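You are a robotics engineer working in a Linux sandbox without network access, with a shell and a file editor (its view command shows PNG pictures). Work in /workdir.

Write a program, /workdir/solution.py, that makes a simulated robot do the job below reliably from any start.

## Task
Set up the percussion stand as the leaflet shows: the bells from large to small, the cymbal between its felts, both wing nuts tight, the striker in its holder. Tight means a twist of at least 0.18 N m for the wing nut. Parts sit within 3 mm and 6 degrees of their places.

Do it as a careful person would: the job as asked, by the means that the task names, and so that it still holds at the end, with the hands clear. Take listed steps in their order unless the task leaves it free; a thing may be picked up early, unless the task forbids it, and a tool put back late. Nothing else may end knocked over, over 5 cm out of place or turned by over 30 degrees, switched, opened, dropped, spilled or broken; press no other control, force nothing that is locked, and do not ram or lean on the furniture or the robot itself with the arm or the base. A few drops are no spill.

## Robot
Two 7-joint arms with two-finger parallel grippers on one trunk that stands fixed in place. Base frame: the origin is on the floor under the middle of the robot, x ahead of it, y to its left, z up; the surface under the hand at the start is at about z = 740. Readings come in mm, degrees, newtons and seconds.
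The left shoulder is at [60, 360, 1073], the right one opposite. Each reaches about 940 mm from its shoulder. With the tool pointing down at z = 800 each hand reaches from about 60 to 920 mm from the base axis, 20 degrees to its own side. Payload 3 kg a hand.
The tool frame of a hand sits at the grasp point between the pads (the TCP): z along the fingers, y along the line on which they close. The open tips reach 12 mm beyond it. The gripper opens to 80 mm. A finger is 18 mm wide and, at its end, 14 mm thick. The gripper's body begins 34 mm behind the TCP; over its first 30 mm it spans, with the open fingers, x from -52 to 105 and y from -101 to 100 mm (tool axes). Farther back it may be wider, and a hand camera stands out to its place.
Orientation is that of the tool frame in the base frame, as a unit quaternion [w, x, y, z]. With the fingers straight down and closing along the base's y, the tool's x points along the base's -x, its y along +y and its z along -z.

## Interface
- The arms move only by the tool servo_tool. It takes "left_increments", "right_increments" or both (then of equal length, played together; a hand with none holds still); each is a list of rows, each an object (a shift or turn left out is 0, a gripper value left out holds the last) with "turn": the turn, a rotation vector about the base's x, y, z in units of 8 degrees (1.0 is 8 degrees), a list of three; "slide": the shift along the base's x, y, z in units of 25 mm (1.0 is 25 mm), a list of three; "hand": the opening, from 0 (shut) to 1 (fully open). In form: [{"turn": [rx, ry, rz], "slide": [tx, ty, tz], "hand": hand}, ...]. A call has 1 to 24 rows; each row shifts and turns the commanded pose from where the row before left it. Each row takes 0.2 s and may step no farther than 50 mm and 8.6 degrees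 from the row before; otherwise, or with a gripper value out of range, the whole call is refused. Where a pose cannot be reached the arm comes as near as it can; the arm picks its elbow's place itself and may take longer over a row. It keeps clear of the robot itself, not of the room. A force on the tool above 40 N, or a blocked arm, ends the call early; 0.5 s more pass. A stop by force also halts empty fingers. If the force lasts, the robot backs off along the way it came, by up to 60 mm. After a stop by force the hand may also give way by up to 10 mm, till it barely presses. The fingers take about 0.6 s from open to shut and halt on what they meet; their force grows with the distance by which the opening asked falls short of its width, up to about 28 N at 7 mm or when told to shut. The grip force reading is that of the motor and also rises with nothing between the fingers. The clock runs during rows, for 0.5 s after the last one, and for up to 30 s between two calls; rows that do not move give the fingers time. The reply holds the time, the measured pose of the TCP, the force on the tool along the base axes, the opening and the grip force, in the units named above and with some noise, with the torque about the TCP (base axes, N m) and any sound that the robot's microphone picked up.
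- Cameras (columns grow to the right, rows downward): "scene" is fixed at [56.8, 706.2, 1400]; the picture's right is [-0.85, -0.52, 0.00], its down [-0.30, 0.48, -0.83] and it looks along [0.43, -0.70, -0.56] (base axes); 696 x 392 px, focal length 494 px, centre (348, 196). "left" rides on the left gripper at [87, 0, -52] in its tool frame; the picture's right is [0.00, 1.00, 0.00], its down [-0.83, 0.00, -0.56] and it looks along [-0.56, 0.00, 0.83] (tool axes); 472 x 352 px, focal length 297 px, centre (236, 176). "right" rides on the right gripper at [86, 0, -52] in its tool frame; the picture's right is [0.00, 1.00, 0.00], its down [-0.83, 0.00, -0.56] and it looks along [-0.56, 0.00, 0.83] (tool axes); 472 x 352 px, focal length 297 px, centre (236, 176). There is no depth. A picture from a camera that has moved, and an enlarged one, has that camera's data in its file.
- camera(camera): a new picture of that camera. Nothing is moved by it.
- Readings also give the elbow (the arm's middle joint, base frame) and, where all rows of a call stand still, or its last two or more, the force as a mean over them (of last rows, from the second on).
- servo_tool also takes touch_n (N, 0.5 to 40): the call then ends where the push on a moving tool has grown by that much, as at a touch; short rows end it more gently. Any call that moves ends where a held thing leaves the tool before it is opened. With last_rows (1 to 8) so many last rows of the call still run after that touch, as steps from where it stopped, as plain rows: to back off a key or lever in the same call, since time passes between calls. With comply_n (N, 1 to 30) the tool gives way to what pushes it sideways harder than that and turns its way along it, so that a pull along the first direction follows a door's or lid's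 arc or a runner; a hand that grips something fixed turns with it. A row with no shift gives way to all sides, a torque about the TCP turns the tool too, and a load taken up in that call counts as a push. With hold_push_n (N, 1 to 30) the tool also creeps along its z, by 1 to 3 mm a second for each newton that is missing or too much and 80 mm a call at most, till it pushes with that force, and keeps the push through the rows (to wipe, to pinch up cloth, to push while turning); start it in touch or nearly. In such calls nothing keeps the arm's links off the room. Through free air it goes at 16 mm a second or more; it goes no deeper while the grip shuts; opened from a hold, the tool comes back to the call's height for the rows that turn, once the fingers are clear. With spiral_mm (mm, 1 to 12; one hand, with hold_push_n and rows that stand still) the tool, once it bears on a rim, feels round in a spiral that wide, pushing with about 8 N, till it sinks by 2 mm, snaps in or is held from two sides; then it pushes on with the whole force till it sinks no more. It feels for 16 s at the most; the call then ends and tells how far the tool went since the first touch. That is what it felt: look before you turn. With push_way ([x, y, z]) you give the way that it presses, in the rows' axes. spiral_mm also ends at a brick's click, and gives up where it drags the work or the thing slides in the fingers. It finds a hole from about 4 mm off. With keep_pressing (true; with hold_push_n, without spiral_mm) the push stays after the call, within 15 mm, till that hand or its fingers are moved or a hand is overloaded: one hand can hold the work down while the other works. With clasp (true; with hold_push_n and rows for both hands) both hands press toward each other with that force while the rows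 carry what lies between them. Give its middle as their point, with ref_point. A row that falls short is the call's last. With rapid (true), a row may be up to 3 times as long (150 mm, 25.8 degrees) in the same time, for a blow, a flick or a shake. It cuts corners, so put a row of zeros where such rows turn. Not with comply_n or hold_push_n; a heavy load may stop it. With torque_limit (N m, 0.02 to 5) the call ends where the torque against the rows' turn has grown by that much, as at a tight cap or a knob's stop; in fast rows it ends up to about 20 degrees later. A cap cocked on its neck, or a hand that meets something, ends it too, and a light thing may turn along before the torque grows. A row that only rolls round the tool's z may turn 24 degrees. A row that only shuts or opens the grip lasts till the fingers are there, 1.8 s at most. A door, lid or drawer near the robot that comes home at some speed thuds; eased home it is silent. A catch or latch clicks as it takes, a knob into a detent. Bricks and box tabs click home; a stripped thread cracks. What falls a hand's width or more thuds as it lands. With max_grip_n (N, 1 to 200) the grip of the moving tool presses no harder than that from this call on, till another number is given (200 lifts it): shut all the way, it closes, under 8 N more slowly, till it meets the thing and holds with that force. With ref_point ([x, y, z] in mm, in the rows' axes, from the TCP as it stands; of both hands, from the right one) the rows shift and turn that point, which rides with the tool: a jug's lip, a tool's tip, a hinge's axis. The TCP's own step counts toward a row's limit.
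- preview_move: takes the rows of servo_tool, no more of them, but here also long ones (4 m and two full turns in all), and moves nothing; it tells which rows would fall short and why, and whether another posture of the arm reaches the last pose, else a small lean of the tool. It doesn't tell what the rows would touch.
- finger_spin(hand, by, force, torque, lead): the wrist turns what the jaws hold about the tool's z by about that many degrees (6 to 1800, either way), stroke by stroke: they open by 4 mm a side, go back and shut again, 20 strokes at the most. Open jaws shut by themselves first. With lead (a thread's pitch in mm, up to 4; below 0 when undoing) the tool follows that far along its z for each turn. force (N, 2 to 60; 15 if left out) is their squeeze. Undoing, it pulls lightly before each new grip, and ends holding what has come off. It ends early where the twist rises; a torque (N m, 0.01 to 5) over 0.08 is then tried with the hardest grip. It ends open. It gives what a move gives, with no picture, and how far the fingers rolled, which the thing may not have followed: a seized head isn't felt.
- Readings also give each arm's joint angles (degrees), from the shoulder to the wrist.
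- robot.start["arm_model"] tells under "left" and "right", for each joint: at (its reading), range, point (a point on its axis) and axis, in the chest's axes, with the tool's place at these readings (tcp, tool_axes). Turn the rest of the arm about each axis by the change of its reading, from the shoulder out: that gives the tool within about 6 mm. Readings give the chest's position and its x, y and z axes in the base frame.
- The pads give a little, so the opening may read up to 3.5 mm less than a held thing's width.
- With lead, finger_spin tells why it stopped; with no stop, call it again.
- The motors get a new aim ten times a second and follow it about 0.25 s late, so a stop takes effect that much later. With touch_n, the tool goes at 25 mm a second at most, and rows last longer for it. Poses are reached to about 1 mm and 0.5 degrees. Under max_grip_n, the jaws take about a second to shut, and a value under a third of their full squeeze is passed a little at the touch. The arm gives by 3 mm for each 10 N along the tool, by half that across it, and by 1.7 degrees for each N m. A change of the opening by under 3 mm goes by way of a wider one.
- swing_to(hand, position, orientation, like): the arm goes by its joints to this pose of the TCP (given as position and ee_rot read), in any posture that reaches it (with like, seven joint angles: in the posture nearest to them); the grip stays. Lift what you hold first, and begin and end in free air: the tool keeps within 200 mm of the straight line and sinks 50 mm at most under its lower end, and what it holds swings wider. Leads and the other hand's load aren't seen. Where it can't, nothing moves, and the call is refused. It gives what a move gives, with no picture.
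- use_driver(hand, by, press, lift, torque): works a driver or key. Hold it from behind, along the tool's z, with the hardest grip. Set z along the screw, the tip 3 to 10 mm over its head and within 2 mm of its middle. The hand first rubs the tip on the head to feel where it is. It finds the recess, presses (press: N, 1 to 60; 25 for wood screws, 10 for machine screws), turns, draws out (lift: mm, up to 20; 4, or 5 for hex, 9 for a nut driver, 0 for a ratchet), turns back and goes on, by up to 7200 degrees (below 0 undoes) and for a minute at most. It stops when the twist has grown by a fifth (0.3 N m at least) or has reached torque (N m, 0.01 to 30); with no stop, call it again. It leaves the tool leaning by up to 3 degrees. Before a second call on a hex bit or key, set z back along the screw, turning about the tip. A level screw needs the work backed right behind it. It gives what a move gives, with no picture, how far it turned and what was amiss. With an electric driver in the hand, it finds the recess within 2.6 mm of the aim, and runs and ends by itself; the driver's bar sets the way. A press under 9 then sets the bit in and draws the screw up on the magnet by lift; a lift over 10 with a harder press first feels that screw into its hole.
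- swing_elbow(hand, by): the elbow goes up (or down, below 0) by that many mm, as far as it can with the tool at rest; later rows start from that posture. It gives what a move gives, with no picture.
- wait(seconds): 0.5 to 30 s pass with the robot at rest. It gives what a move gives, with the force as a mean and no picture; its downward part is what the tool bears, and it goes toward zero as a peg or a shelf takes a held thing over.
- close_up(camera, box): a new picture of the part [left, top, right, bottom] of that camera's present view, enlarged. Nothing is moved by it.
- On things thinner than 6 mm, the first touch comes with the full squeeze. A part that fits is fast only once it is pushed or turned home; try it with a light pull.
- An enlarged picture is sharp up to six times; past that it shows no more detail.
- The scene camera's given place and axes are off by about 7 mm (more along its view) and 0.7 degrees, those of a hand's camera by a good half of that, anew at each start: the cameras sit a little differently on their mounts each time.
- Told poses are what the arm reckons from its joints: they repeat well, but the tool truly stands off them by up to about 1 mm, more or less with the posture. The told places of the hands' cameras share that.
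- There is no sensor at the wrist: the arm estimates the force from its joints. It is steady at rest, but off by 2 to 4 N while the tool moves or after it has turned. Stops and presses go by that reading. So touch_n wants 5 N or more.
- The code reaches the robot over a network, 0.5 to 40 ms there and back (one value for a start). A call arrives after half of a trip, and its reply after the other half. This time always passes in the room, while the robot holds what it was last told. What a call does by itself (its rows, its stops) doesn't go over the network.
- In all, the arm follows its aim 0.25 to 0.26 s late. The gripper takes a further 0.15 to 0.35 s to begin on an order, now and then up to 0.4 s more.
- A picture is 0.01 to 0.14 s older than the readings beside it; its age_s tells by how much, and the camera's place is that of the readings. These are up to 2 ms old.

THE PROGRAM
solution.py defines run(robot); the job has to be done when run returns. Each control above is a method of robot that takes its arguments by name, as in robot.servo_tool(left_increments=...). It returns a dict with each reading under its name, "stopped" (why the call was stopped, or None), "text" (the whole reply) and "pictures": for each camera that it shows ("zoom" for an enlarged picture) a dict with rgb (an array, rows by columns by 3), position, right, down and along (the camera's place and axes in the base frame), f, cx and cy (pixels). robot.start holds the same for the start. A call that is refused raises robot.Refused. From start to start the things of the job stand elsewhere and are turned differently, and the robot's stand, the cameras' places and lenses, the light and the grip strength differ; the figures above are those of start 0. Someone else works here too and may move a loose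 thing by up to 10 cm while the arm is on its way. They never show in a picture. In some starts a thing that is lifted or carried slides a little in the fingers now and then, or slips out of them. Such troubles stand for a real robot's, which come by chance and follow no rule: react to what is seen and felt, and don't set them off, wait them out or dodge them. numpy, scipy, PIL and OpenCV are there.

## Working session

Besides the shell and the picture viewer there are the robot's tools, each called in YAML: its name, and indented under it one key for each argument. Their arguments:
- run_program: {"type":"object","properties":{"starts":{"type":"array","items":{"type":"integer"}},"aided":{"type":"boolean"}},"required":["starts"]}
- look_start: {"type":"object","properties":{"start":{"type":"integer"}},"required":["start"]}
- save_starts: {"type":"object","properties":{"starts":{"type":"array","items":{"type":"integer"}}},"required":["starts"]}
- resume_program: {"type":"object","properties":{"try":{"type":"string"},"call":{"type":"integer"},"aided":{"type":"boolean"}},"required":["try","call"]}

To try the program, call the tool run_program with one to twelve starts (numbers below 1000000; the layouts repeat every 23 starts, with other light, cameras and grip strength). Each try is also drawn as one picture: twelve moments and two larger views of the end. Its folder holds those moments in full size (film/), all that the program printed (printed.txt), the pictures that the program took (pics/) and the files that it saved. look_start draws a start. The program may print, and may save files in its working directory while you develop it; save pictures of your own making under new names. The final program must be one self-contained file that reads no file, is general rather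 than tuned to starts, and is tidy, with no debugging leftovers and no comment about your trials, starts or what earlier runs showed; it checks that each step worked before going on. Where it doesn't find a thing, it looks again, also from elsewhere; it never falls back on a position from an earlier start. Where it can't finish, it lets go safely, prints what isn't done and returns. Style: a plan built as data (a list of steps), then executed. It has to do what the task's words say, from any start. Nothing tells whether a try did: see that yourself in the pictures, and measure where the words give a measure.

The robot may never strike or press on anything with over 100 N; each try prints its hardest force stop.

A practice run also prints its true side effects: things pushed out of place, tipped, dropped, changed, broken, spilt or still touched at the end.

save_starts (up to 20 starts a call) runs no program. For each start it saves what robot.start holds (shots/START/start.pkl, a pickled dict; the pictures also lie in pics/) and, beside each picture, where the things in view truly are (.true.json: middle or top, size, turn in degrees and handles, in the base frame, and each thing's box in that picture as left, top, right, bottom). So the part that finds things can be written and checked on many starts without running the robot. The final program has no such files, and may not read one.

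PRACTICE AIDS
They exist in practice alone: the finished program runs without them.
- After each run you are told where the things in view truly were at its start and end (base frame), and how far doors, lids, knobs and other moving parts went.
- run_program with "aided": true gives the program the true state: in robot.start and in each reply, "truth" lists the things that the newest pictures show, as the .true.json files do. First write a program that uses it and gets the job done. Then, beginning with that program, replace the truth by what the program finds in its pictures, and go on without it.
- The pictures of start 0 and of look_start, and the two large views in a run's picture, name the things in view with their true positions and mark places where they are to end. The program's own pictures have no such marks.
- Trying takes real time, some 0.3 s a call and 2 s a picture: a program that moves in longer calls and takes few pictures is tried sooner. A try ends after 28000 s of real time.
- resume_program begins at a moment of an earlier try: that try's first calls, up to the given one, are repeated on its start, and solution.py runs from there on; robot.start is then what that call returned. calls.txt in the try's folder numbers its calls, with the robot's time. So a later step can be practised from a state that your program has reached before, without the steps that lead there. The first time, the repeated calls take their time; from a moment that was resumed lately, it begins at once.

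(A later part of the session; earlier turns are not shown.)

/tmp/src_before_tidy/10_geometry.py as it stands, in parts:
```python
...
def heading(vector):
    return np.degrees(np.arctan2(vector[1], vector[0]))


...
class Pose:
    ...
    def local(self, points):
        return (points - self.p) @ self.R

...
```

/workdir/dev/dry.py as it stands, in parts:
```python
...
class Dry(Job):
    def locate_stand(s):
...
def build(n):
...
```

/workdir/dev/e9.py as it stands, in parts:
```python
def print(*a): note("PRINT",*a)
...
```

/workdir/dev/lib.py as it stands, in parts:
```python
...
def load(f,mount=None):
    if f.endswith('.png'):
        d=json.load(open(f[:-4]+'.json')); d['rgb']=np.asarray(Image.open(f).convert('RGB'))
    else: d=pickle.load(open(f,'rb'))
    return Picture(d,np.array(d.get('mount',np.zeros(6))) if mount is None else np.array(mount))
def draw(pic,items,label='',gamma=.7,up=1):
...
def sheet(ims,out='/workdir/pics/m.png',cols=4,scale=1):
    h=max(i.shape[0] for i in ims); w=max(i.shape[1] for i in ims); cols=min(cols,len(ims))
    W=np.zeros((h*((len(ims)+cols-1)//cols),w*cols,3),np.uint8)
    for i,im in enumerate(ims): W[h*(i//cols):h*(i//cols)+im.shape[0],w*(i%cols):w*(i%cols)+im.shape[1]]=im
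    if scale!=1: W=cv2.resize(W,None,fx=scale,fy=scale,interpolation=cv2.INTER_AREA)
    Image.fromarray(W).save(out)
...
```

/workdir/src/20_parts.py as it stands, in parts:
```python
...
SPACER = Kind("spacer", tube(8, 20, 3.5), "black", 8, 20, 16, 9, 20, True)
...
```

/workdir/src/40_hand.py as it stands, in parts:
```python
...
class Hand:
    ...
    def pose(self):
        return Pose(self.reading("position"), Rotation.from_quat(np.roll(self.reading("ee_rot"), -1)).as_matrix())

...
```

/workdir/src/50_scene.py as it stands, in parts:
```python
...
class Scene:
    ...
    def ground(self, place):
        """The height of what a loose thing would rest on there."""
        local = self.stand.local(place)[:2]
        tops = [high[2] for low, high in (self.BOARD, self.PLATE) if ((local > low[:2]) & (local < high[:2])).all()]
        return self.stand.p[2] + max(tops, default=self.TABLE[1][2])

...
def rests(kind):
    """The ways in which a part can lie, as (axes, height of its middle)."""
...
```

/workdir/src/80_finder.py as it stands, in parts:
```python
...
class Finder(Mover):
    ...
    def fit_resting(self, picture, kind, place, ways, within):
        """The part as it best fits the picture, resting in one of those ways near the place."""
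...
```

```bash
cd /workdir && md5sum solution.py final_v5.py && ls src dev && cat src/80_finder*
```

```text
a9b991b33fbd0fa13b8c5e911698ce1c  solution.py
a9b991b33fbd0fa13b8c5e911698ce1c  final_v5.py
dev:
ba.py
base.py
dbg.py
drop.py
dry.py
e1.py
e10.py
e11.py
e12.py
e13.py
e14.py
e2.py
e3.py
e4.py
e5.py
e6.py
e7.py
e8.py
e9.py
ed.py
fd.py
final.sh
fs.py
full.py
g1.py
g2.py
g3.py
g4.py
js.py
l.sh
lib.py
mk.sh
mont.py
p.sh
quick.py
s0.pk
st.sh
sts.py
t1.py
t10.py
t11.py
t12.py
t13.py
t14.py
t15.py
t2.py
t3.py
t4.py
t5.py
t6.py
t7.py
t8.py
t9.py
tq.py
tri.py
v.py
vv.py

src:
00_head.py
10_geometry.py
20_parts.py
30_vision.py
40_hand.py
50_scene.py
60_plan.py
70_mover.py
80_finder.py
90_job.py
# ---------------------------------------------------------------- finding things

CALIBRATION_VIEWS = [  # yaw, pitch, and where in the picture the mark is to be
    (0, 15, (0, -0.1)), (-20, 30, (-0.5, -0.35)), (-60, 5, (0.5, -0.35)), (-75, 0, (-0.3, 0)), (-35, -12, (0, 0.2)),
    (0, -12, (0, -0.4)), (15, 28, (0.5, 0.1)), (45, 0, (-0.5, 0.1)), (35, 15, (0.3, -0.4)), (0, 0, (0, 0)),
    (25, -15, (0.4, 0)), (-10, -22, (-0.5, 0)), (-45, -18, (-0.4, -0.35)), (-20, -20, (0.5, -0.3))]
SEARCH_VIEWS = [(620, 180), (520, 330), (520, 0), (720, 330), (450, -150)]  # in the base frame
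SURVEY_VIEWS = [  # x and y in the stand's frame, and yaw
    (-70, 130, 0), (-70, -180, 0), (-20, -60, 35), (-20, 60, -35), (20, 240, 20), (-100, -420, -20), (-170, -20, 0)]
UPRIGHT = (0.05, 0.05, 0.05)
OFF_COLOUR = 0.6  # what a fit in the wrong colour is worth: the light may tint a part


class Finder(Mover):
    """Finds the stand and the parts with the hands' cameras."""

    def spots(self, z):
        """Places in the hand's view where something small may be, the most striking first."""
        hand, found, places = self.hand, [], []
        for corner in itertools.product((0, 0.45), (0, 0.3)):
            found += busy_spots(hand.enlarged([*corner * hand.lens.size, *np.add(corner, 0.55) * hand.lens.size]), z)
        for _, place in sorted(found, key=lambda spot: -spot[0]):
            if all(flat(place - other) > 12 for other in places) and not hand.hides(place):
                places.append(place)
        return places

    def find_stand(self):
        """Finds the holder with the two rods in line with it; gives the stand's rough pose."""
        hand, z = self.left, TABLE_Z + 38
        for x, y in SEARCH_VIEWS:
            if not self.overlook([hand], np.array([x, y, z])):
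                continue
            whole = hand.picture()
            swept = [sweep(whole, HOLDER, Pose(place), 15) for place in self.spots(z)]
            for _, guess in sorted(swept, key=lambda entry: -entry[0])[:12]:
                seen, holder = match(hand.look_at(HOLDER, guess, 15), HOLDER, [guess], 12, (9, 9, 20, 0.5, 0.5, 0.1))
                if seen < SURE:
                    continue
                turns = turn(np.outer(np.arange(0, 360, 0.5), Z))
                stand = max((Pose(holder.p - axes @ HOLDER_AT, axes) for axes in turns),
                            key=lambda stand: support(whole, POST, Pose(stand.at(POST_AT)))
                            + support(whole, LONG_ROD, Pose(stand.at(BELL_ROD.top))))
                post = Pose(stand.at(POST_AT))
                also, _ = match(hand.look_at(POST, post, 15), POST, [post], 12, (9, 9, 9, 0.5, 0.5, 0.1))
                note("stand", seen, also, holder.p)
                if also > SEEN and seen + also > 2.2 * SURE:
                    return stand
        raise Trouble("the stand is not to be seen")

    def calibrate(self, hand, shape, place):
        """Finds how the camera sits on the hand from views of one mark; gives the mark's place."""
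        self.use(hand)
        pictures = []
        for yaw, pitch, (right, down) in CALIBRATION_VIEWS:
            axes = tool_axes((yaw + 10) * hand.sign + heading(place - hand.shoulder), pitch)
            tool = self.viewpoint(hand, place, 140, axes, (right * hand.sign, down))
            if tool and len(pictures) < 10:
                self.travel(tool)
                hand.rest()
                pictures.append(hand.look_at(shape, Pose(place), 16))
        for within in (22, 4, 2, 2):
            fits = [(picture, *match(picture, shape, [Pose(place)], within, (20, 20, 20, *UPRIGHT)))
                    for picture in pictures]
            good = [(picture, pose) for picture, seen, pose in fits if seen > SEEN]
            if len(good) < 5:
                raise Trouble("too few views show the stand")
            hand.mount, place, gaps = fit_mount(*zip(*good))
            note("mount", hand.side, hand.mount, place, gaps, np.array([fit[1] for fit in fits]))
            for picture in pictures:
                picture.remount(hand.mount)
        if np.median(gaps) > 0.8:
            raise Trouble("the views of the stand disagree")
        return place

    def locate_stand(self):
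        """Measures the stand's pose as the left hand sees it, and calibrates both cameras on the stand."""
        self.scene = None
        rough = self.find_stand()
        self.scene = Scene(rough)
        both = self.left.close_up(rough.at([HOLDER_AT, POST_AT]), 35)
        holder = self.calibrate(self.left, HOLDER, rough.at(HOLDER_AT))
        both.remount(self.left.mount)
        marks = (HOLDER, holder), (POST, holder + rough.R @ (POST_AT - HOLDER_AT))
        ends = [match(both, shape, [Pose(at)], 6, (9, 9, 0.1, *UPRIGHT), level=True)[1].p for shape, at in marks]
        axes = turn(Z * (heading(ends[0] - ends[1]) - 90))
        self.scene = Scene(Pose(holder - axes @ HOLDER_AT, axes))
        post = self.scene.stand.at(POST_AT)
        self.right.bias = self.calibrate(self.right, POST, post) - post
        note("stand at", self.scene.stand.p, heading(axes[:, 0]), self.right.bias, ends[0] - holder, ends[1] - post)
        if np.linalg.norm(self.right.bias) > 7:
            raise Trouble("the hands disagree on where the stand is")

    def fit_resting(self, picture, kind, place, ways, within):
        """The part as it best fits the picture, resting in one of those ways near the place."""
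        ground = self.scene.ground(place) + self.hand.bias[2]
        poses = [onto_level(picture, Pose(place, axes), ground + height) for axes, height in ways]
        tilt = 3 if kind is STRIKER else 0.1
        freedom = 9, 9, 1, tilt, tilt, 9
        seen, pose = match(picture, kind.shape, poses, within, freedom, level=True)
        step_up = self.scene.ground(pose.p - self.hand.bias) - self.scene.ground(place)
        if seen > GLIMPSED and step_up:
            pose = refine([picture], kind.shape, onto_level(picture, pose, pose.p[2] + step_up), freedom)
            seen = support(picture, kind.shape, pose)
        return Part(kind, pose, seen)

    def identify(self, whole, place):
        """The part that best fits what lies at a spot."""
        near, fits = self.hand.close_up(place, 42), []
        for kind in dict.fromkeys(step.kind for step in PLAN if step not in self.scene.mounted):
            picture = near if kind.shape.reach < 40 else whole
            if picture is near or not self.all_found([kind]):
                fits.append(self.fit_resting(picture, kind, place, rests(kind), 8 + kind.shape.reach))
                if fits[-1].support > GLIMPSED and not colour_fits(picture, kind, fits[-1].pose):
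                    fits[-1].support *= OFF_COLOUR
        note("spot", place.round(), [(part.kind.name, round(part.support, 2)) for part in fits if part.support > 0.35])
        part = max(fits, key=lambda part: part.support)
        cut_off = whole.within(whole.outline(part.kind.shape, part.pose)[1]).mean() < 0.9
        if cut_off or any(flat(part.pose.p - other) < 10 for other in self.scene.dismissed):
            part.doubt()
        return part

    def all_found(self, kinds):
        scene = self.scene
        return all(sum(part.support > SURE for part in scene.of_kind(kind)) == scene.wanted(kind) for kind in kinds)

    def survey(self, kinds):
        """Looks over the table, from one side after another, till the parts of those kinds are found."""
        scene, views = self.scene, list(SURVEY_VIEWS)
        if scene.stand.local(self.hand.pose.p)[1] < -25:
            views[:2] = views[1::-1]
        for x, y, yaw in views:
            target = scene.stand.at([x, y, 0])
            nearer_first = sorted(self.hands, key=lambda hand: -hand.sign * y)
            if self.all_found(kinds) or not self.overlook(nearer_first, target, yaw):
                continue
            whole = self.hand.picture()
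            for place in self.spots(target[2] + 10):
                if not self.all_found(kinds) and flat(place - target) < 300 and not scene.explains(place, whole.eye):
                    part = self.identify(whole, place)
                    if part.support > SEEN:
                        scene.add(part)
            for part in [part for part in scene.loose if part.kind in kinds and part.support < SURE]:
                with contextlib.suppress(Trouble):
                    self.look_closely(part.pose.p, yaw)
                    self.recheck(part, 14)
        note("survey", [(part.kind.name, round(part.support, 2), part.pose.p.round().tolist(), round(angle(part.pose.axis, Z))) for part in scene.loose if part.kind in kinds])

    def recheck(self, part, within):
        """Measures the loose part again from where the hand is; gives how far it is from where it was thought to be."""
        kind, before = part.kind, part.pose
        picture = self.hand.look_at(kind.shape, before, within)
        ways = sorted(rests(kind), key=lambda way: kind.unlikeness(way[0], before.R))
        alike = [way for way in ways if kind.unlikeness(way[0], ways[0][0]) < 0.05]
        now = self.fit_resting(picture, kind, before.p, alike, within)
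        if now.support < PLAIN and len(alike) < len(ways):
            turned = self.fit_resting(picture, kind, before.p, ways, within)
            if turned.support > max(now.support + 0.08, SURE) and colour_fits(picture, kind, turned.pose):
                now = turned
        if now.support < PLAIN:  # it may lean on something
            for start in (now.pose, before):
                pose = refine([picture], kind.shape, start, (9, 9, 9, 20, 20, 20), windows=(3, 2, 1.5, 0.9, 0.5, 0.3))
                seen = support(picture, kind.shape, pose)
                if seen > max(now.support, SURE) + 0.14 and -3 < pose.p[2] - now.pose.p[2] < 28:
                    now = Part(kind, pose, seen)
        note("recheck", kind.name, now.support, now.pose.p, now.pose.p - before.p, now.pose.axis)
        if now.support < (SEEN if kind in (NUT, STRIKER, CYMBAL) else SURE):
            partly_hidden = kind in (STRIKER, CYMBAL) and part.support > SURE and now.support > GLIMPSED
            if partly_hidden and flat(now.pose.p - before.p) < 4:
                return np.zeros(3)
            self.scene.dismiss(part)
            raise Trouble(f"the {kind.name} is no longer where it was")
        part.pose, part.support = now.pose, max(part.support, now.support)
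        return now.pose.p - before.p

    def sight_guide(self, step):
        """Measures the end that the step's part has to meet, and brings the hand's bias up to date by it."""
        hand = self.hand
        shape, pose = self.scene.guide(step)
        pose = pose.shifted(hand.bias)
        picture = hand.look_at(shape, pose, 6)
        steep = unit(picture.eye - pose.p)[2] > 0.4
        freedom = (1, 1, 0.1, *UPRIGHT) if steep else (0.2, 1, 0.7, *UPRIGHT)
        seen, found = match(picture, shape, [pose], 4, freedom, turn(Z * heading(pose.p - picture.eye)), steep)
        note("guide", step, seen, found.p, found.p - pose.p)
        if seen < (SEEN if flat(found.p - pose.p) > 2.5 else GLIMPSED):
            raise Trouble(f"the {step.peg.name} is not where it was")
        hand.bias = hand.bias + (found.p - pose.p) * [1, 1, 0]

    def sight_on_peg(self, step):
        """The best fit of the step's part on its peg, as the hand sees it now."""
        kind, bias = step.kind, self.hand.bias
        seat, entry = self.scene.seat(step).p + bias, self.scene.entry(step) + bias
        picture = self.hand.close_up([seat, entry], kind.shape.reach + 4)
        turns = [axes for axes, _ in rests(kind)[:None if kind is NUT else 1] if axes[2, 2] > 0.9]
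        poses = [Pose(seat + Z * up, axes) for up in (0, *np.arange(-6, entry[2] - seat[2] + 1)) for axes in turns]
        starts = [max(some, key=lambda pose: support(picture, kind.shape, pose))
                  for some in (poses[:len(turns)], poses)]
        play = 6 if kind is STRIKER else 2
        fits = [match(picture, kind.shape, [start], play, (play / 3, play / 3, 2, 2, 2, 9)) for start in starts]
        seen, pose = max(fits, key=lambda fit: fit[0])
        sight = (pose.p - picture.eye) / flat(pose.p - picture.eye)
        pose = pose.shifted(sight * (sight[:2] @ (seat - pose.at(Z * kind.mouth))[:2]))
        aside = flat(pose.at(Z * kind.mouth) - seat)
        note("inspect", step, seen, pose.p - seat, aside, angle(pose.axis, Z))
        return Part(kind, pose, seen if aside < 4.5 else 0)

    def find_on_peg(self, step, least=GLIMPSED):
        """The step's part where it sits on its peg, or None. Low views from the front tell its height."""
        needed = 2 if step.kind is STRIKER else 1  # from one side, the striker might stand before its holder
        sightings = []
        for yaw in (0, -45, 35):
            if self.look(self.hands, self.scene.seat(step).p, 170, [(yaw, -14), (yaw, -7), (yaw, 0)], slant=(0, 0.1)):
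                sightings.append(self.sight_on_peg(step))
            if sum(part.support > SEEN for part in sightings) >= needed:
                break
        if sum(part.support > least for part in sightings) < needed:
            return None
        return max(sightings, key=lambda part: part.support)
```

```bash
cd /workdir && cat src/90_job*
```

```text
# ---------------------------------------------------------------- the job

ATTEMPTS = 6
PRESS = 2.8  # how far beyond a touch the arm is aimed for a light press
LODGED = 2  # degrees; a cymbal that leans more does not rest on its felt
MOST_STROKES = 45
STOP_TORQUES = 0.7, 0.7, 0.8, 0.9, 1.0, 1.1  # N m, stall after stall; above the reading's error while the arm turns
TORQUE_DOUBT = 0.24  # N m; allowance for the reading's error at rest


class Job(Finder):
    """Carries out the steps of the plan."""

    grip = None  # the last grip taken

    # ---- taking and holding

    def holds(self):
        return self.held is not None and self.hand.opening > min(7, self.held.width - 4.5)

    def holds_squarely(self):
        return -4 < self.hand.opening - self.held.width < 2.5

    def level(self):
        """The height of the held part's middle."""
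        return self.hand.pose.at(self.held.pose.p)[2]

    def choose(self, options):
        """The first of the grips to which its arm gets, with that hand put to work; or None."""
        for grip in itertools.islice(options, 30):
            self.use(grip.hand)
            if self.can_travel(grip.tool):
                return grip
        return None

    def close_on(self, grip):
        """Comes down from just above the grip and shuts the fingers."""
        hand, name = self.hand, grip.part.kind.name
        note("take", name, hand.side, grip.tool.p, hand.yaw(grip.tool), angle(grip.tool.axis, -Z), grip.opening)
        self.arrive(hand.aim, 1.2)
        slowing = [grip.tool.shifted(Z * up) for up in (5, 2, 0)]  # the tips come close to the board
        down = hand.move(*slowing, step=5, touch_n=8) or hand.move(grip.tool, step=3, touch_n=8)
        if not down and hand.pose.p[2] > grip.tool.p[2] + 2:
            raise Trouble(f"the hand met something beside the {name}")
        hand.set_opening(0)
        pose = hand.pose.inverse() @ grip.part.pose
        self.grip, self.held = grip, Part(grip.part.kind, pose.shifted(-Y * pose.p[1])).righted()
        if not self.holds_squarely():
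            self.held = None
            hand.set_opening(grip.opening)
            raise Trouble(f"the fingers missed the {name}")

    def pick_up(self, part, options):
        """Looks at the part, grips it in the best of the ways that `options` yields, and lifts it."""
        grip = self.choose(options(part))
        yaw, opening = (self.hand.yaw(grip.tool), grip.opening) if grip else (0, FULL_OPENING)
        self.look_closely(part.pose.p, yaw, opening)
        self.recheck(part, 14)
        for _ in range(3):
            grip = self.choose(options(part))
            if grip is None:
                break
            self.travel(grip.tool.shifted(Z * 45), grip.opening)
            in_view = (self.hand.pose @ self.hand.camera).p[2] > part.pose.p[2] + 40
            shift = self.recheck(part, 6) if in_view else np.zeros(3)
            grip.tool = grip.tool.shifted(shift * [1, 1, 0])
            if np.linalg.norm(shift) < 2.5:
                break
        if grip is None:
            self.scene.dismiss(part)
            raise Trouble(f"no hand gets at the {part.kind.name}")
        self.scene.loose.remove(part)
        self.close_on(grip)
        self.glide(self.hand.aim.shifted(40 * (part.pose.axis if part.pose.axis[2] > 0.99 else Z)), step=10)
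        self.measure_held()

    def sight_held(self):
        """The best fit of the held part, as (support, pose)."""
        hand, kind, tool = self.hand, self.held.kind, self.hand.pose
        picture = hand.look_at(kind.shape, tool @ self.held.pose, 7)
        side_on = abs(self.held.slant) > 25  # then the camera cannot tell how it leans
        pace = 0 if side_on else min(8, 150 / kind.shape.reach)
        poses = [tool @ Pose(0 * X, turn(Y * pace * count)) @ self.held.pose for count in range(-4, 5)]
        spin = 4 if kind is NUT or abs(self.held.slant) > 15 else 0.1
        freedom = (1, 3, 1, 1, 0.2, 1) if side_on else (6, 3, 6, 1, 8, spin)
        seen, pose = match(picture, kind.shape, poses, 2.5 if side_on else (2.5, 9), freedom, tool.R)
        if side_on and seen < GLIMPSED:
            return GLIMPSED, poses[0]
        if kind is CYMBAL or kind in BELLS:
            mouth = hand.close_up(pose.at(Z * kind.mouth), 22 if kind is CYMBAL else 8)
            pose = refine([picture, mouth], kind.shape, pose, freedom, tool.R, (0.8, 0.4, 0.3))
        return seen, pose

    def sight_tip(self):
        """The held striker, swung about the grip till its tip fits the picture, as (support, pose)."""
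        hand = self.hand
        pose = hand.pose @ self.held.pose
        pivot, tip = pose.at([Z * pose.local(hand.pose.p)[2], Z * STRIKER.mouth])
        if pose.axis[2] < 0.9 or not -25 < self.held.slant < 10:  # the camera has no telling view of the tip
            return GLIMPSED, pose
        picture = hand.close_up(tip, 16)
        seen, end = match(picture, STRIKER_TIP, [Pose(tip, pose.R)], (4, 12), (3, 3, 0.1, *UPRIGHT), level=True)
        note("tip", seen, end.p - tip)
        if seen < SEEN:
            return self.sight_held()
        return seen, Pose(pivot, turn_onto(tip - pivot, end.p - pivot)) @ pose.shifted(-pivot)

    def measure_held(self):
        """Measures how the part sits between the fingers."""
        kind, tool = self.held.kind, self.hand.pose
        if not self.holds():
            raise Trouble(f"the {kind.name} has left the fingers")
        seen, pose = self.sight_tip() if kind is STRIKER else self.sight_held()
        note("held", kind.name, seen, (tool.inverse() @ pose).p, (tool.inverse() @ pose).p - self.held.pose.p, np.degrees((tool.inverse() @ pose).axis[:2]), self.hand.opening)
        if seen < GLIMPSED or not self.holds_squarely():
            raise Trouble(f"the {kind.name} sits askew in the fingers")
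        self.held = Part(kind, tool.inverse() @ pose).righted()

    def let_go(self):
        self.hand.set_opening(max(self.held.width, self.hand.opening) + RELEASE_PLAY)
        self.held = None

    def set_down(self):
        """Puts the held part on a free place of the board: upright if it can, else as it lay."""
        hand, held = self.hand, self.held
        attitudes = [holding_upright(held, Z, 0).R] if abs(held.slant) < 75 and held.kind is not STRIKER else []
        for axes in (*attitudes, self.grip.tool.R):
            places = itertools.islice(free_places(self.scene, self.hands, hand, held, axes), 30)
            tool = next(filter(self.can_travel, places), None)
            if tool:
                note("set down", held.kind.name, tool.at(held.pose.p), angle(tool.axis, -Z), (tool @ held.pose).axis)
                self.travel(tool.shifted(Z * 20))
                self.push_down(tool.at(held.pose.p)[2])
                part = Part(held.kind, hand.pose @ held.pose)
                self.let_go()
                self.scene.loose.append(part)
                return
        raise Trouble(f"there is no room to set the {held.kind.name} down")

    def move_aside(self, part):
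        if part in self.scene.loose:
            self.pick_up(part, lambda part: grips(self.scene, self.hands, part))
            self.set_down()

    def fetch(self, step):
        """Takes up a part for the step, by way of a better place if no hand can bring it straight to its peg."""

        def options(part):
            return direct_grips(self.scene, self.hands, part, step)

        if len(self.scene.of_kind(step.kind)) < self.scene.wanted(step.kind):
            self.survey([step.kind])
        for _ in range(5):
            parts = self.scene.of_kind(step.kind)
            if not parts:
                for other in self.scene.loose:  # it may have been taken for one of these
                    other.doubt()
                raise Trouble(f"no {step.kind.name} is to be seen")
            part = next((part for part in parts if any(grips(self.scene, self.hands, part))), None)
            if part and self.choose(options(part)):
                if step.kind is CYMBAL or part.lies:  # once it is held, the camera has no good view of its peg
                    self.look_closely(self.scene.guide(step)[1].p, 0)
                    self.sight_guide(step)
                return self.pick_up(part, options)
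            self.move_aside(part or in_the_way(self.scene, self.hands, parts[0]) or parts[0])
        raise Trouble(f"no grip brings the {step.kind.name} to its place")

    # ---- mounting

    def line_up(self, step):
        """Brings the held part's mouth just over the end that it has to meet."""
        hand, kind = self.hand, step.kind
        poised = self.scene.stand.at(step.peg.top) + hand.bias + Z * (14 + 1.2 * min(kind.radius, 30) + kind.height / 2)
        yaw = next((yaw for yaw in dockings(self.scene, hand, self.held, step)
                    if self.can_travel(holding_upright(self.held, poised, yaw))), None)
        if yaw is None:
            raise Trouble(f"the {kind.name} cannot be brought to its place as it is held")
        out_of_sight_line = turn(Z * yaw) @ X * 0.55 * max(self.held.slant - 10, 0)
        self.travel(holding_upright(self.held, poised + out_of_sight_line, yaw))
        hand.rest()
        if kind is not CYMBAL and abs(self.held.slant) < 25:
            self.sight_guide(step)
        self.measure_held()
        top = self.scene.guide(step)[1].p + hand.bias
        self.glide(holding_upright(self.held, np.r_[top[:2], poised[2] - 5], yaw),
                   holding_upright(self.held, top + Z * (7 - kind.mouth), yaw), step=8)
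        hand.settle(self.held.pose.at(Z * kind.mouth), top + Z * 2.5)

    def push_down(self, height):
        """Lowers the held part's middle to that height, or till it meets something; gives the mm that are left."""
        left = self.level() - height
        while left > 1:
            whole_way = self.hand.move(self.hand.aim.shifted(-Z * left), step=3, touch_n=7)
            if not self.holds():
                raise Trouble(f"the {self.held.kind.name} has left the fingers")
            before, left = left, self.level() - height
            note("push", (self.hand.pose @ self.held.pose).p, left, self.hand.reading("ft_force"))
            if whole_way or before - left < 1:
                break
        return left

    def feel_in(self):
        """Dabs the part on what it has caught on, farther and farther round, till it sinks."""
        start, caught = self.hand.aim, self.level()
        for count in range(1, 32):
            spot = start.shifted(turn(Z * 137.5 * count) @ X * (0.3 + 0.45 * np.sqrt(count)) + Z)
            lifted = Pose([*self.hand.aim.p[:2], spot.p[2]], spot.R)
            self.glide(lifted, spot, spot, spot.shifted(-Z * (1 + PRESS)), step=2.5)
            note("feel", self.hand.pose.p - start.p, self.level() - caught, self.hand.reading("ft_force"))
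            if self.level() < caught - 1.7:
                return
        raise Trouble(f"the {self.held.kind.name} does not go on")

    def rub_in(self):
        """Rubs the part to and fro on what it has caught on; tells whether it sinks."""
        start, caught = self.hand.aim, self.level()
        pressing = start.shifted(-Z * PRESS)
        for count in range(8):
            self.glide(pressing.shifted(turn(Z * 160 * count) @ X * -2.5), step=0.8)
            note("rub", self.hand.pose.p - start.p, self.hand.reading("ft_force"))
            if self.level() < caught - PRESS / 2:
                self.glide(pressing, step=0.8)
                return True
        self.glide(start)
        return False

    def work_down(self, step, height):
        """Works the held part down its peg to that height. A bell may catch on the ledge where the thread ends."""
        for _ in range(5):
            if self.push_down(height) < 2.5:
                return
            on_ledge = step.kind in BELLS and self.level() < self.scene.entry(step)[2] - THREAD_LENGTH / 2
            if not (on_ledge and self.rub_in()):
                self.feel_in()
        raise Trouble(f"the {step.kind.name} jams")

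    def release_level(self, step):
        return lowest_level(self.scene, self.held, step, self.hand.yaw(self.hand.aim)) + self.hand.bias[2] + 0.5

    def slide_down(self, step):
        self.work_down(step, self.release_level(step))
        self.let_go()

    def bed_in(self, step):
        """Lowers the cymbal onto its felt. One that has lodged askew is first eased toward its high side."""
        hand = self.hand
        pose = hand.pose @ self.held.pose
        if angle(pose.axis, Z) > LODGED / 2:
            place = pose.p - unit(pose.axis * [1, 1, 0]) + Z
            self.glide(holding_upright(self.held, place, hand.yaw(hand.aim)), step=0.5)
            hand.settle(self.held.pose.p, place)
        self.slide_down(step)

    def lean_on_wall(self, step):
        """Rests the striker against the holder's wall, so that it does not topple across the hole when let go."""
        hand, tip = self.hand, self.held.pose.at(Z * STRIKER.mouth)
        axes = turn(Y * STRIKER_LEAN) @ hand.aim.R
        self.glide(Pose(hand.aim.at(tip) - axes @ tip, axes), step=1)
        middle = self.scene.seat(step).p + hand.bias
        hand.settle(tip, np.r_[middle[:2], hand.pose.at(tip)[2]] + X * (HOLDER_PLAY + 0.5))

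    def stick_in(self, step):
        """Lowers the striker into its holder. A touch on the rim tells how far it sticks out, for a better aim."""
        hand = self.hand
        for _ in range(3):
            self.push_down(self.release_level(step) + 3)
            depth = (self.scene.entry(step) + hand.bias)[2] - self.level()
            if depth > 12:
                self.lean_on_wall(step)
                break
            self.held.pose = self.held.pose.shifted(depth * Z @ hand.pose.R)
            self.line_up(step)
        self.slide_down(step)

    def screw_down(self, step):
        """Runs the held nut down by half turns, with a new hold for each, till it is tight."""
        hand = self.hand
        top, seat = self.scene.guide(step)[1].p + hand.bias, self.scene.seat(step).p + hand.bias
        self.work_down(step, top[2] - 1.5)
        nut, level, self.held = self.held, self.level(), None
        last = hand.middle_yaw(top) - 90
        yaw = last + 45 - wrap(heading((hand.aim @ nut.pose).R[:, 0]) - hand.yaw(hand.aim) + 45, 180)
        stalls = 0
        for _ in range(MOST_STROKES):
            level = max(level - THREAD_PITCH * (hand.yaw(hand.aim) - yaw) / 360, seat[2])
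            ran_free = hand.move(holding_upright(nut, np.r_[top[:2], level - 1], yaw),
                                 torque_limit=STOP_TORQUES[min(stalls, len(STOP_TORQUES) - 1)])
            stalls, strain = (0, 0) if ran_free else (stalls + 1, hand.twist())
            hand.set_opening(WING_SPAN + 12)
            if ran_free:
                nut, yaw = Part(NUT, Pose(Z * NUT.grip_z, tool_axes())), last
                self.glide(holding_upright(nut, np.r_[top[:2], level], last + 180))
                self.arrive(hand.aim, 1.2)
            elif strain - hand.twist() > TIGHT + TORQUE_DOUBT:
                note("tight", strain - hand.reading("wrist_torque")[2], level - seat[2], _)
                return
            hand.set_opening(0)
            if hand.opening < NUT.grip_width - 4:
                break
        hand.set_opening(WING_SPAN + 12)
        raise Trouble("the wing nut does not get tight")

    def mount(self, step, stuck):
        """Brings the held part onto its peg, or takes hold of the one that is stuck there, and takes it home."""
        if stuck:
            grip = self.choose(grips(self.scene, self.hands[:1], stuck))
            if grip is None:
                raise Trouble(f"no hand gets at the {step.kind.name}")
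            self.travel(grip.tool.shifted(Z * 30), grip.opening)
            self.close_on(grip)
        else:
            self.line_up(step)
        getattr(self, step.action)(step)

    # ---- seeing it through

    def attempt(self, action, *arguments):
        """Tells whether the action worked; if not, frees the hand."""
        try:
            action(*arguments)
            return True
        except Exception as trouble:  # a refused call or a fit that breaks down is a setback too
            print(f"Setback: {trouble}.")
            note("SETBACK", trouble)
        self.hand.rest()
        if self.holds() and action != self.set_down:
            self.attempt(self.set_down)
        if not self.holds():
            self.held = None
            self.hand.set_opening(max(self.hand.opening, 24))
        return False

    def persist(self, action, *arguments):
        if not any(self.attempt(action, *arguments) for _ in range(ATTEMPTS)):
            raise Trouble("it failed again and again")

    def prepare(self):
        self.persist(self.locate_stand)
        for _ in range(3):
            self.persist(self.survey, {step.kind for step in PLAN})
            self.scene.note_props()
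            if all([self.attempt(self.move_aside, part) for part in hemmed_in(self.scene, self.hands)]):
                break

    def carry_out(self, step):
        found = None
        for count in range(ATTEMPTS):
            if found is None:
                self.persist(self.fetch, step)
            worked = self.attempt(self.mount, step, found)
            found = self.find_on_peg(step) if worked else None
            if not found or found.support < SEEN:
                self.persist(self.survey, [step.kind])
                found = None if self.all_found([step.kind]) else found if worked else self.find_on_peg(step, SEEN)
            gap = found and abs((found.pose.p - self.hand.bias - self.scene.seat(step).p)[2])
            home = found and gap < (7 if step.kind is STRIKER else 3)
            lodged = home and step.kind is CYMBAL and angle(found.pose.axis, Z) > (LODGED if count < 3 else 5)
            if home and not lodged and (worked or step.kind is not NUT):
                return self.scene.mount(step)
        raise Trouble(f"the {step.kind.name} does not come to its place")

    def withdraw(self):
        for hand in self.hands:
            self.hand = hand
            self.attempt(self.park)


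def run(robot):
    job = Job(robot)
    try:
        job.prepare()
        for step in PLAN:
            note("STEP", step)
            job.carry_out(step)
    except Exception as trouble:
        print(f"Stopped: {trouble}.")
    job.withdraw()
    undone = PLAN[len(job.scene.mounted) if job.scene else 0:]
    print("Not done: " + "; ".join(map(str, undone)) if undone else "The stand is set up.")
```

```bash
cd /workdir && cat dev/t13.py dev/lib.py && ls runs/038_start23019/pics | grep png | tail -60 | tr '\n' ' '; cat runs/038_start23019/printed.txt | tail -40
```

```text
from dry import *
rb,job=build(10); job.locate_stand(); sc=job.scene
print(sc.stand.p)
R='../runs/033_start11004/pics/'
ims=[]
job.hand=job.left
for n in (600,610,621):
    pic=load(R+f'{n}_zoom.png')
    place=np.array([455,249,758.])
    p=job.fit_resting(pic,SPACER,place,rests(SPACER),8+SPACER.shape.reach)
    print(p.support,p.pose.p,p.pose.axis, [ (g.hand.side,g.tool.p) for g in itertools.islice(grips(sc,job.hands,p),2)])
    ims.append(draw(pic,[(SPACER.shape,p.pose)]))
sheet(ims)
for q in job.parts:
    if q.kind is SPACER:
        gs=list(grips(sc,job.hands,q))
        print(q.pose.p,q.pose.axis,len(gs),[(g.hand.side,g.tool.p,round(angle(g.tool.axis,-Z)),g.play) for g in gs[:3]])
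import glob, pickle, json, sys, time
from PIL import Image
for _f in sorted(glob.glob('/workdir/src/[0-9]*.py')):
    exec(compile(open(_f).read(),_f,'exec'))
np.set_printoptions(suppress=True,precision=2,linewidth=200,legacy='1.25')
def load(f,mount=None):
    if f.endswith('.png'):
        d=json.load(open(f[:-4]+'.json')); d['rgb']=np.asarray(Image.open(f).convert('RGB'))
    else: d=pickle.load(open(f,'rb'))
    return Picture(d,np.array(d.get('mount',np.zeros(6))) if mount is None else np.array(mount))
def draw(pic,items,label='',gamma=.7,up=1):
    im=(255*(pic.rgb/255)**gamma).astype(np.uint8)
    im=cv2.resize(im,None,fx=up,fy=up,interpolation=cv2.INTER_CUBIC)
    for k,(shape,pose) in enumerate(items):
        for u,v in (pic.outline(shape,pose)[1]+.5)*up-.5:
            if abs(u)<5000 and abs(v)<5000: cv2.circle(im,(int(u*16),int(v*16)),12,[(0,255,0),(255,0,255),(0,255,255)][k%3],-1,cv2.LINE_AA,4)
    im=np.ascontiguousarray(im[::-1,::-1])
    for i,l in enumerate(label.split('\n')): cv2.putText(im,l,(3,13+14*i),0,.45,(255,255,0),1,cv2.LINE_AA)
    return im
def sheet(ims,out='/workdir/pics/m.png',cols=4,scale=1):
    h=max(i.shape[0] for i in ims); w=max(i.shape[1] for i in ims); cols=min(cols,len(ims))
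    W=np.zeros((h*((len(ims)+cols-1)//cols),w*cols,3),np.uint8)
    for i,im in enumerate(ims): W[h*(i//cols):h*(i//cols)+im.shape[0],w*(i%cols):w*(i%cols)+im.shape[1]]=im
    if scale!=1: W=cv2.resize(W,None,fx=scale,fy=scale,interpolation=cv2.INTER_AREA)
    Image.fromarray(W).save(out)
def note(*a): print(*[f'{x:.2f}' if isinstance(x, float) else x for x in a])
TINT=[]
500_zoom.png 501_zoom.png 502_zoom.png 503_zoom.png 504_zoom.png 505_zoom.png 506_zoom.png 508_zoom.png 509_zoom.png 510_zoom.png 511_zoom.png 512_zoom.png 513_zoom.png 516_zoom.png 520_zoom.png 525_left.png 526_zoom.png 527_zoom.png 528_zoom.png 529_zoom.png 530_zoom.png 531_zoom.png 532_zoom.png 533_zoom.png 534_zoom.png 535_zoom.png 536_zoom.png 537_zoom.png 538_zoom.png 540_zoom.png 541_zoom.png 542_zoom.png 543_zoom.png 544_zoom.png 547_zoom.png 551_zoom.png 556_left.png 557_zoom.png 558_zoom.png 559_zoom.png 560_zoom.png 561_zoom.png 562_zoom.png 563_zoom.png 564_zoom.png 565_zoom.png 566_zoom.png 567_zoom.png 568_zoom.png 569_zoom.png 570_zoom.png 572_zoom.png 573_zoom.png 574_zoom.png 575_zoom.png 576_zoom.png 577_zoom.png 578_zoom.png 581_zoom.png 585_zoom.png Setback: the fingers missed the spacer.
Setback: the spacer is no longer where it was.
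Setback: the spacer is no longer where it was.
Setback: the spacer is no longer where it was.
Setback: the spacer is no longer where it was.
Setback: the spacer is no longer where it was.
Setback: the spacer is no longer where it was.
Stopped: it failed again and again.
Not done: spacer on the bell rod; 43 mm bell on the bell rod; spacer on the bell rod; 38 mm bell on the bell rod; wing nut on the bell rod; seat washer on the cymbal rod; sleeve on the cymbal rod; felt on the cymbal rod; cymbal on the cymbal rod; felt on the cymbal rod; wing nut on the cymbal rod; striker on the holder
```

```bash
cd /workdir/dev && cat > t16.py <<'EOF'
from dry import *
rb,job=build(19); job.locate_stand(); sc=job.scene
print(sc.stand.p, heading(sc.stand.R[:,0]))
R='../runs/038_start23019/pics/'
ims=[]
job.hand=job.left
place=np.array([349,441,747.])
print(sc.stand.local(place), sc.ground(place))
for n in (418,446,450,481,485,516,520,585):
    pic=load(R+f'{n}_zoom.png')
    p=job.fit_resting(pic,SPACER,place,rests(SPACER),14)
    print(n,p.support,p.pose.p,p.pose.axis, pic.eye)
    ims.append(draw(pic,[(SPACER.shape,p.pose)],str(n)))
sheet(ims)
EOF
python t16.py 2>&1 | tail -14; cd ..; ls runs/038_start23019/pics | grep png | awk -F_ '$1>380 && $1<452' | tr '\n' ' '; sed -n 395,422p runs/038_start23019/calls.txt | cut -c1-200
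```

```text
[590. 190. 748.] 0.0
[-241.  251.   -1.] 740.0
418 0.5301619759296216 [344.77 443.27 748.14] [ 1.    0.03 -0.  ] [ 318.5  441.3 1008.6]
446 0.5201165927626342 [344.91 443.48 748.08] [ 1.    0.03 -0.  ] [ 319.3  442.4 1009.4]
450 0.5010349442274189 [342.83 443.42 748.1 ] [1.   0.03 0.  ] [ 318.   442.4 1009.4]
481 0.5042942498402737 [343.19 443.4  748.13] [1.   0.03 0.  ] [ 319.   441.8 1009.5]
485 0.5037570672755842 [343.03 443.43 748.12] [1.   0.03 0.  ] [ 317.9  441.9 1009.6]
516 0.5268337138042858 [344.72 443.55 748.18] [ 1.    0.03 -0.  ] [ 318.1  441.5 1009.5]
520 0.4991009335389203 [342.93 443.44 748.13] [1.   0.03 0.  ] [ 317.5  441.3 1009.7]
585 0.5087049280290022 [342.98 443.36 748.22] [1.   0.03 0.  ] [ 317.2  441.  1009.2]
384_zoom.png 388_zoom.png 392_zoom.png 393_zoom.png 397_zoom.png 398_zoom.png 399_zoom.png 414_zoom.png 418_zoom.png 423_left.png 424_zoom.png 425_zoom.png 426_zoom.png 427_zoom.png 428_zoom.png 429_zoom.png 430_zoom.png 431_zoom.png 432_zoom.png 433_zoom.png 434_zoom.png 435_zoom.png 436_zoom.png 437_zoom.png 438_zoom.png 439_zoom.png 440_zoom.png 441_zoom.png 443_zoom.png 446_zoom.png 450_zoom.png 395 532.0 s close_up
396 532.9 s close_up
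397 533.9 s close_up
398 534.9 s close_up
399 535.8 s close_up
400 536.5 s close_up
401 539.6 s servo_tool
402 540.6 s wait
403 540.6 s close_up
404 542.2 s preview_move
405 544.1 s servo_tool
406 545.1 s wait
407 545.1 s close_up
408 546.3 s wait
409 547.0 s servo_tool
410 550.1 s servo_tool
411 551.1 s wait
412 551.1 s camera
413 551.1 s close_up
414 551.2 s close_up
415 551.2 s close_up
416 551.3 s close_up
417 551.3 s close_up
418 552.3 s close_up
419 553.2 s close_up
420 554.3 s close_up
421 555.5 s close_up
422 556.6 s close_up
```

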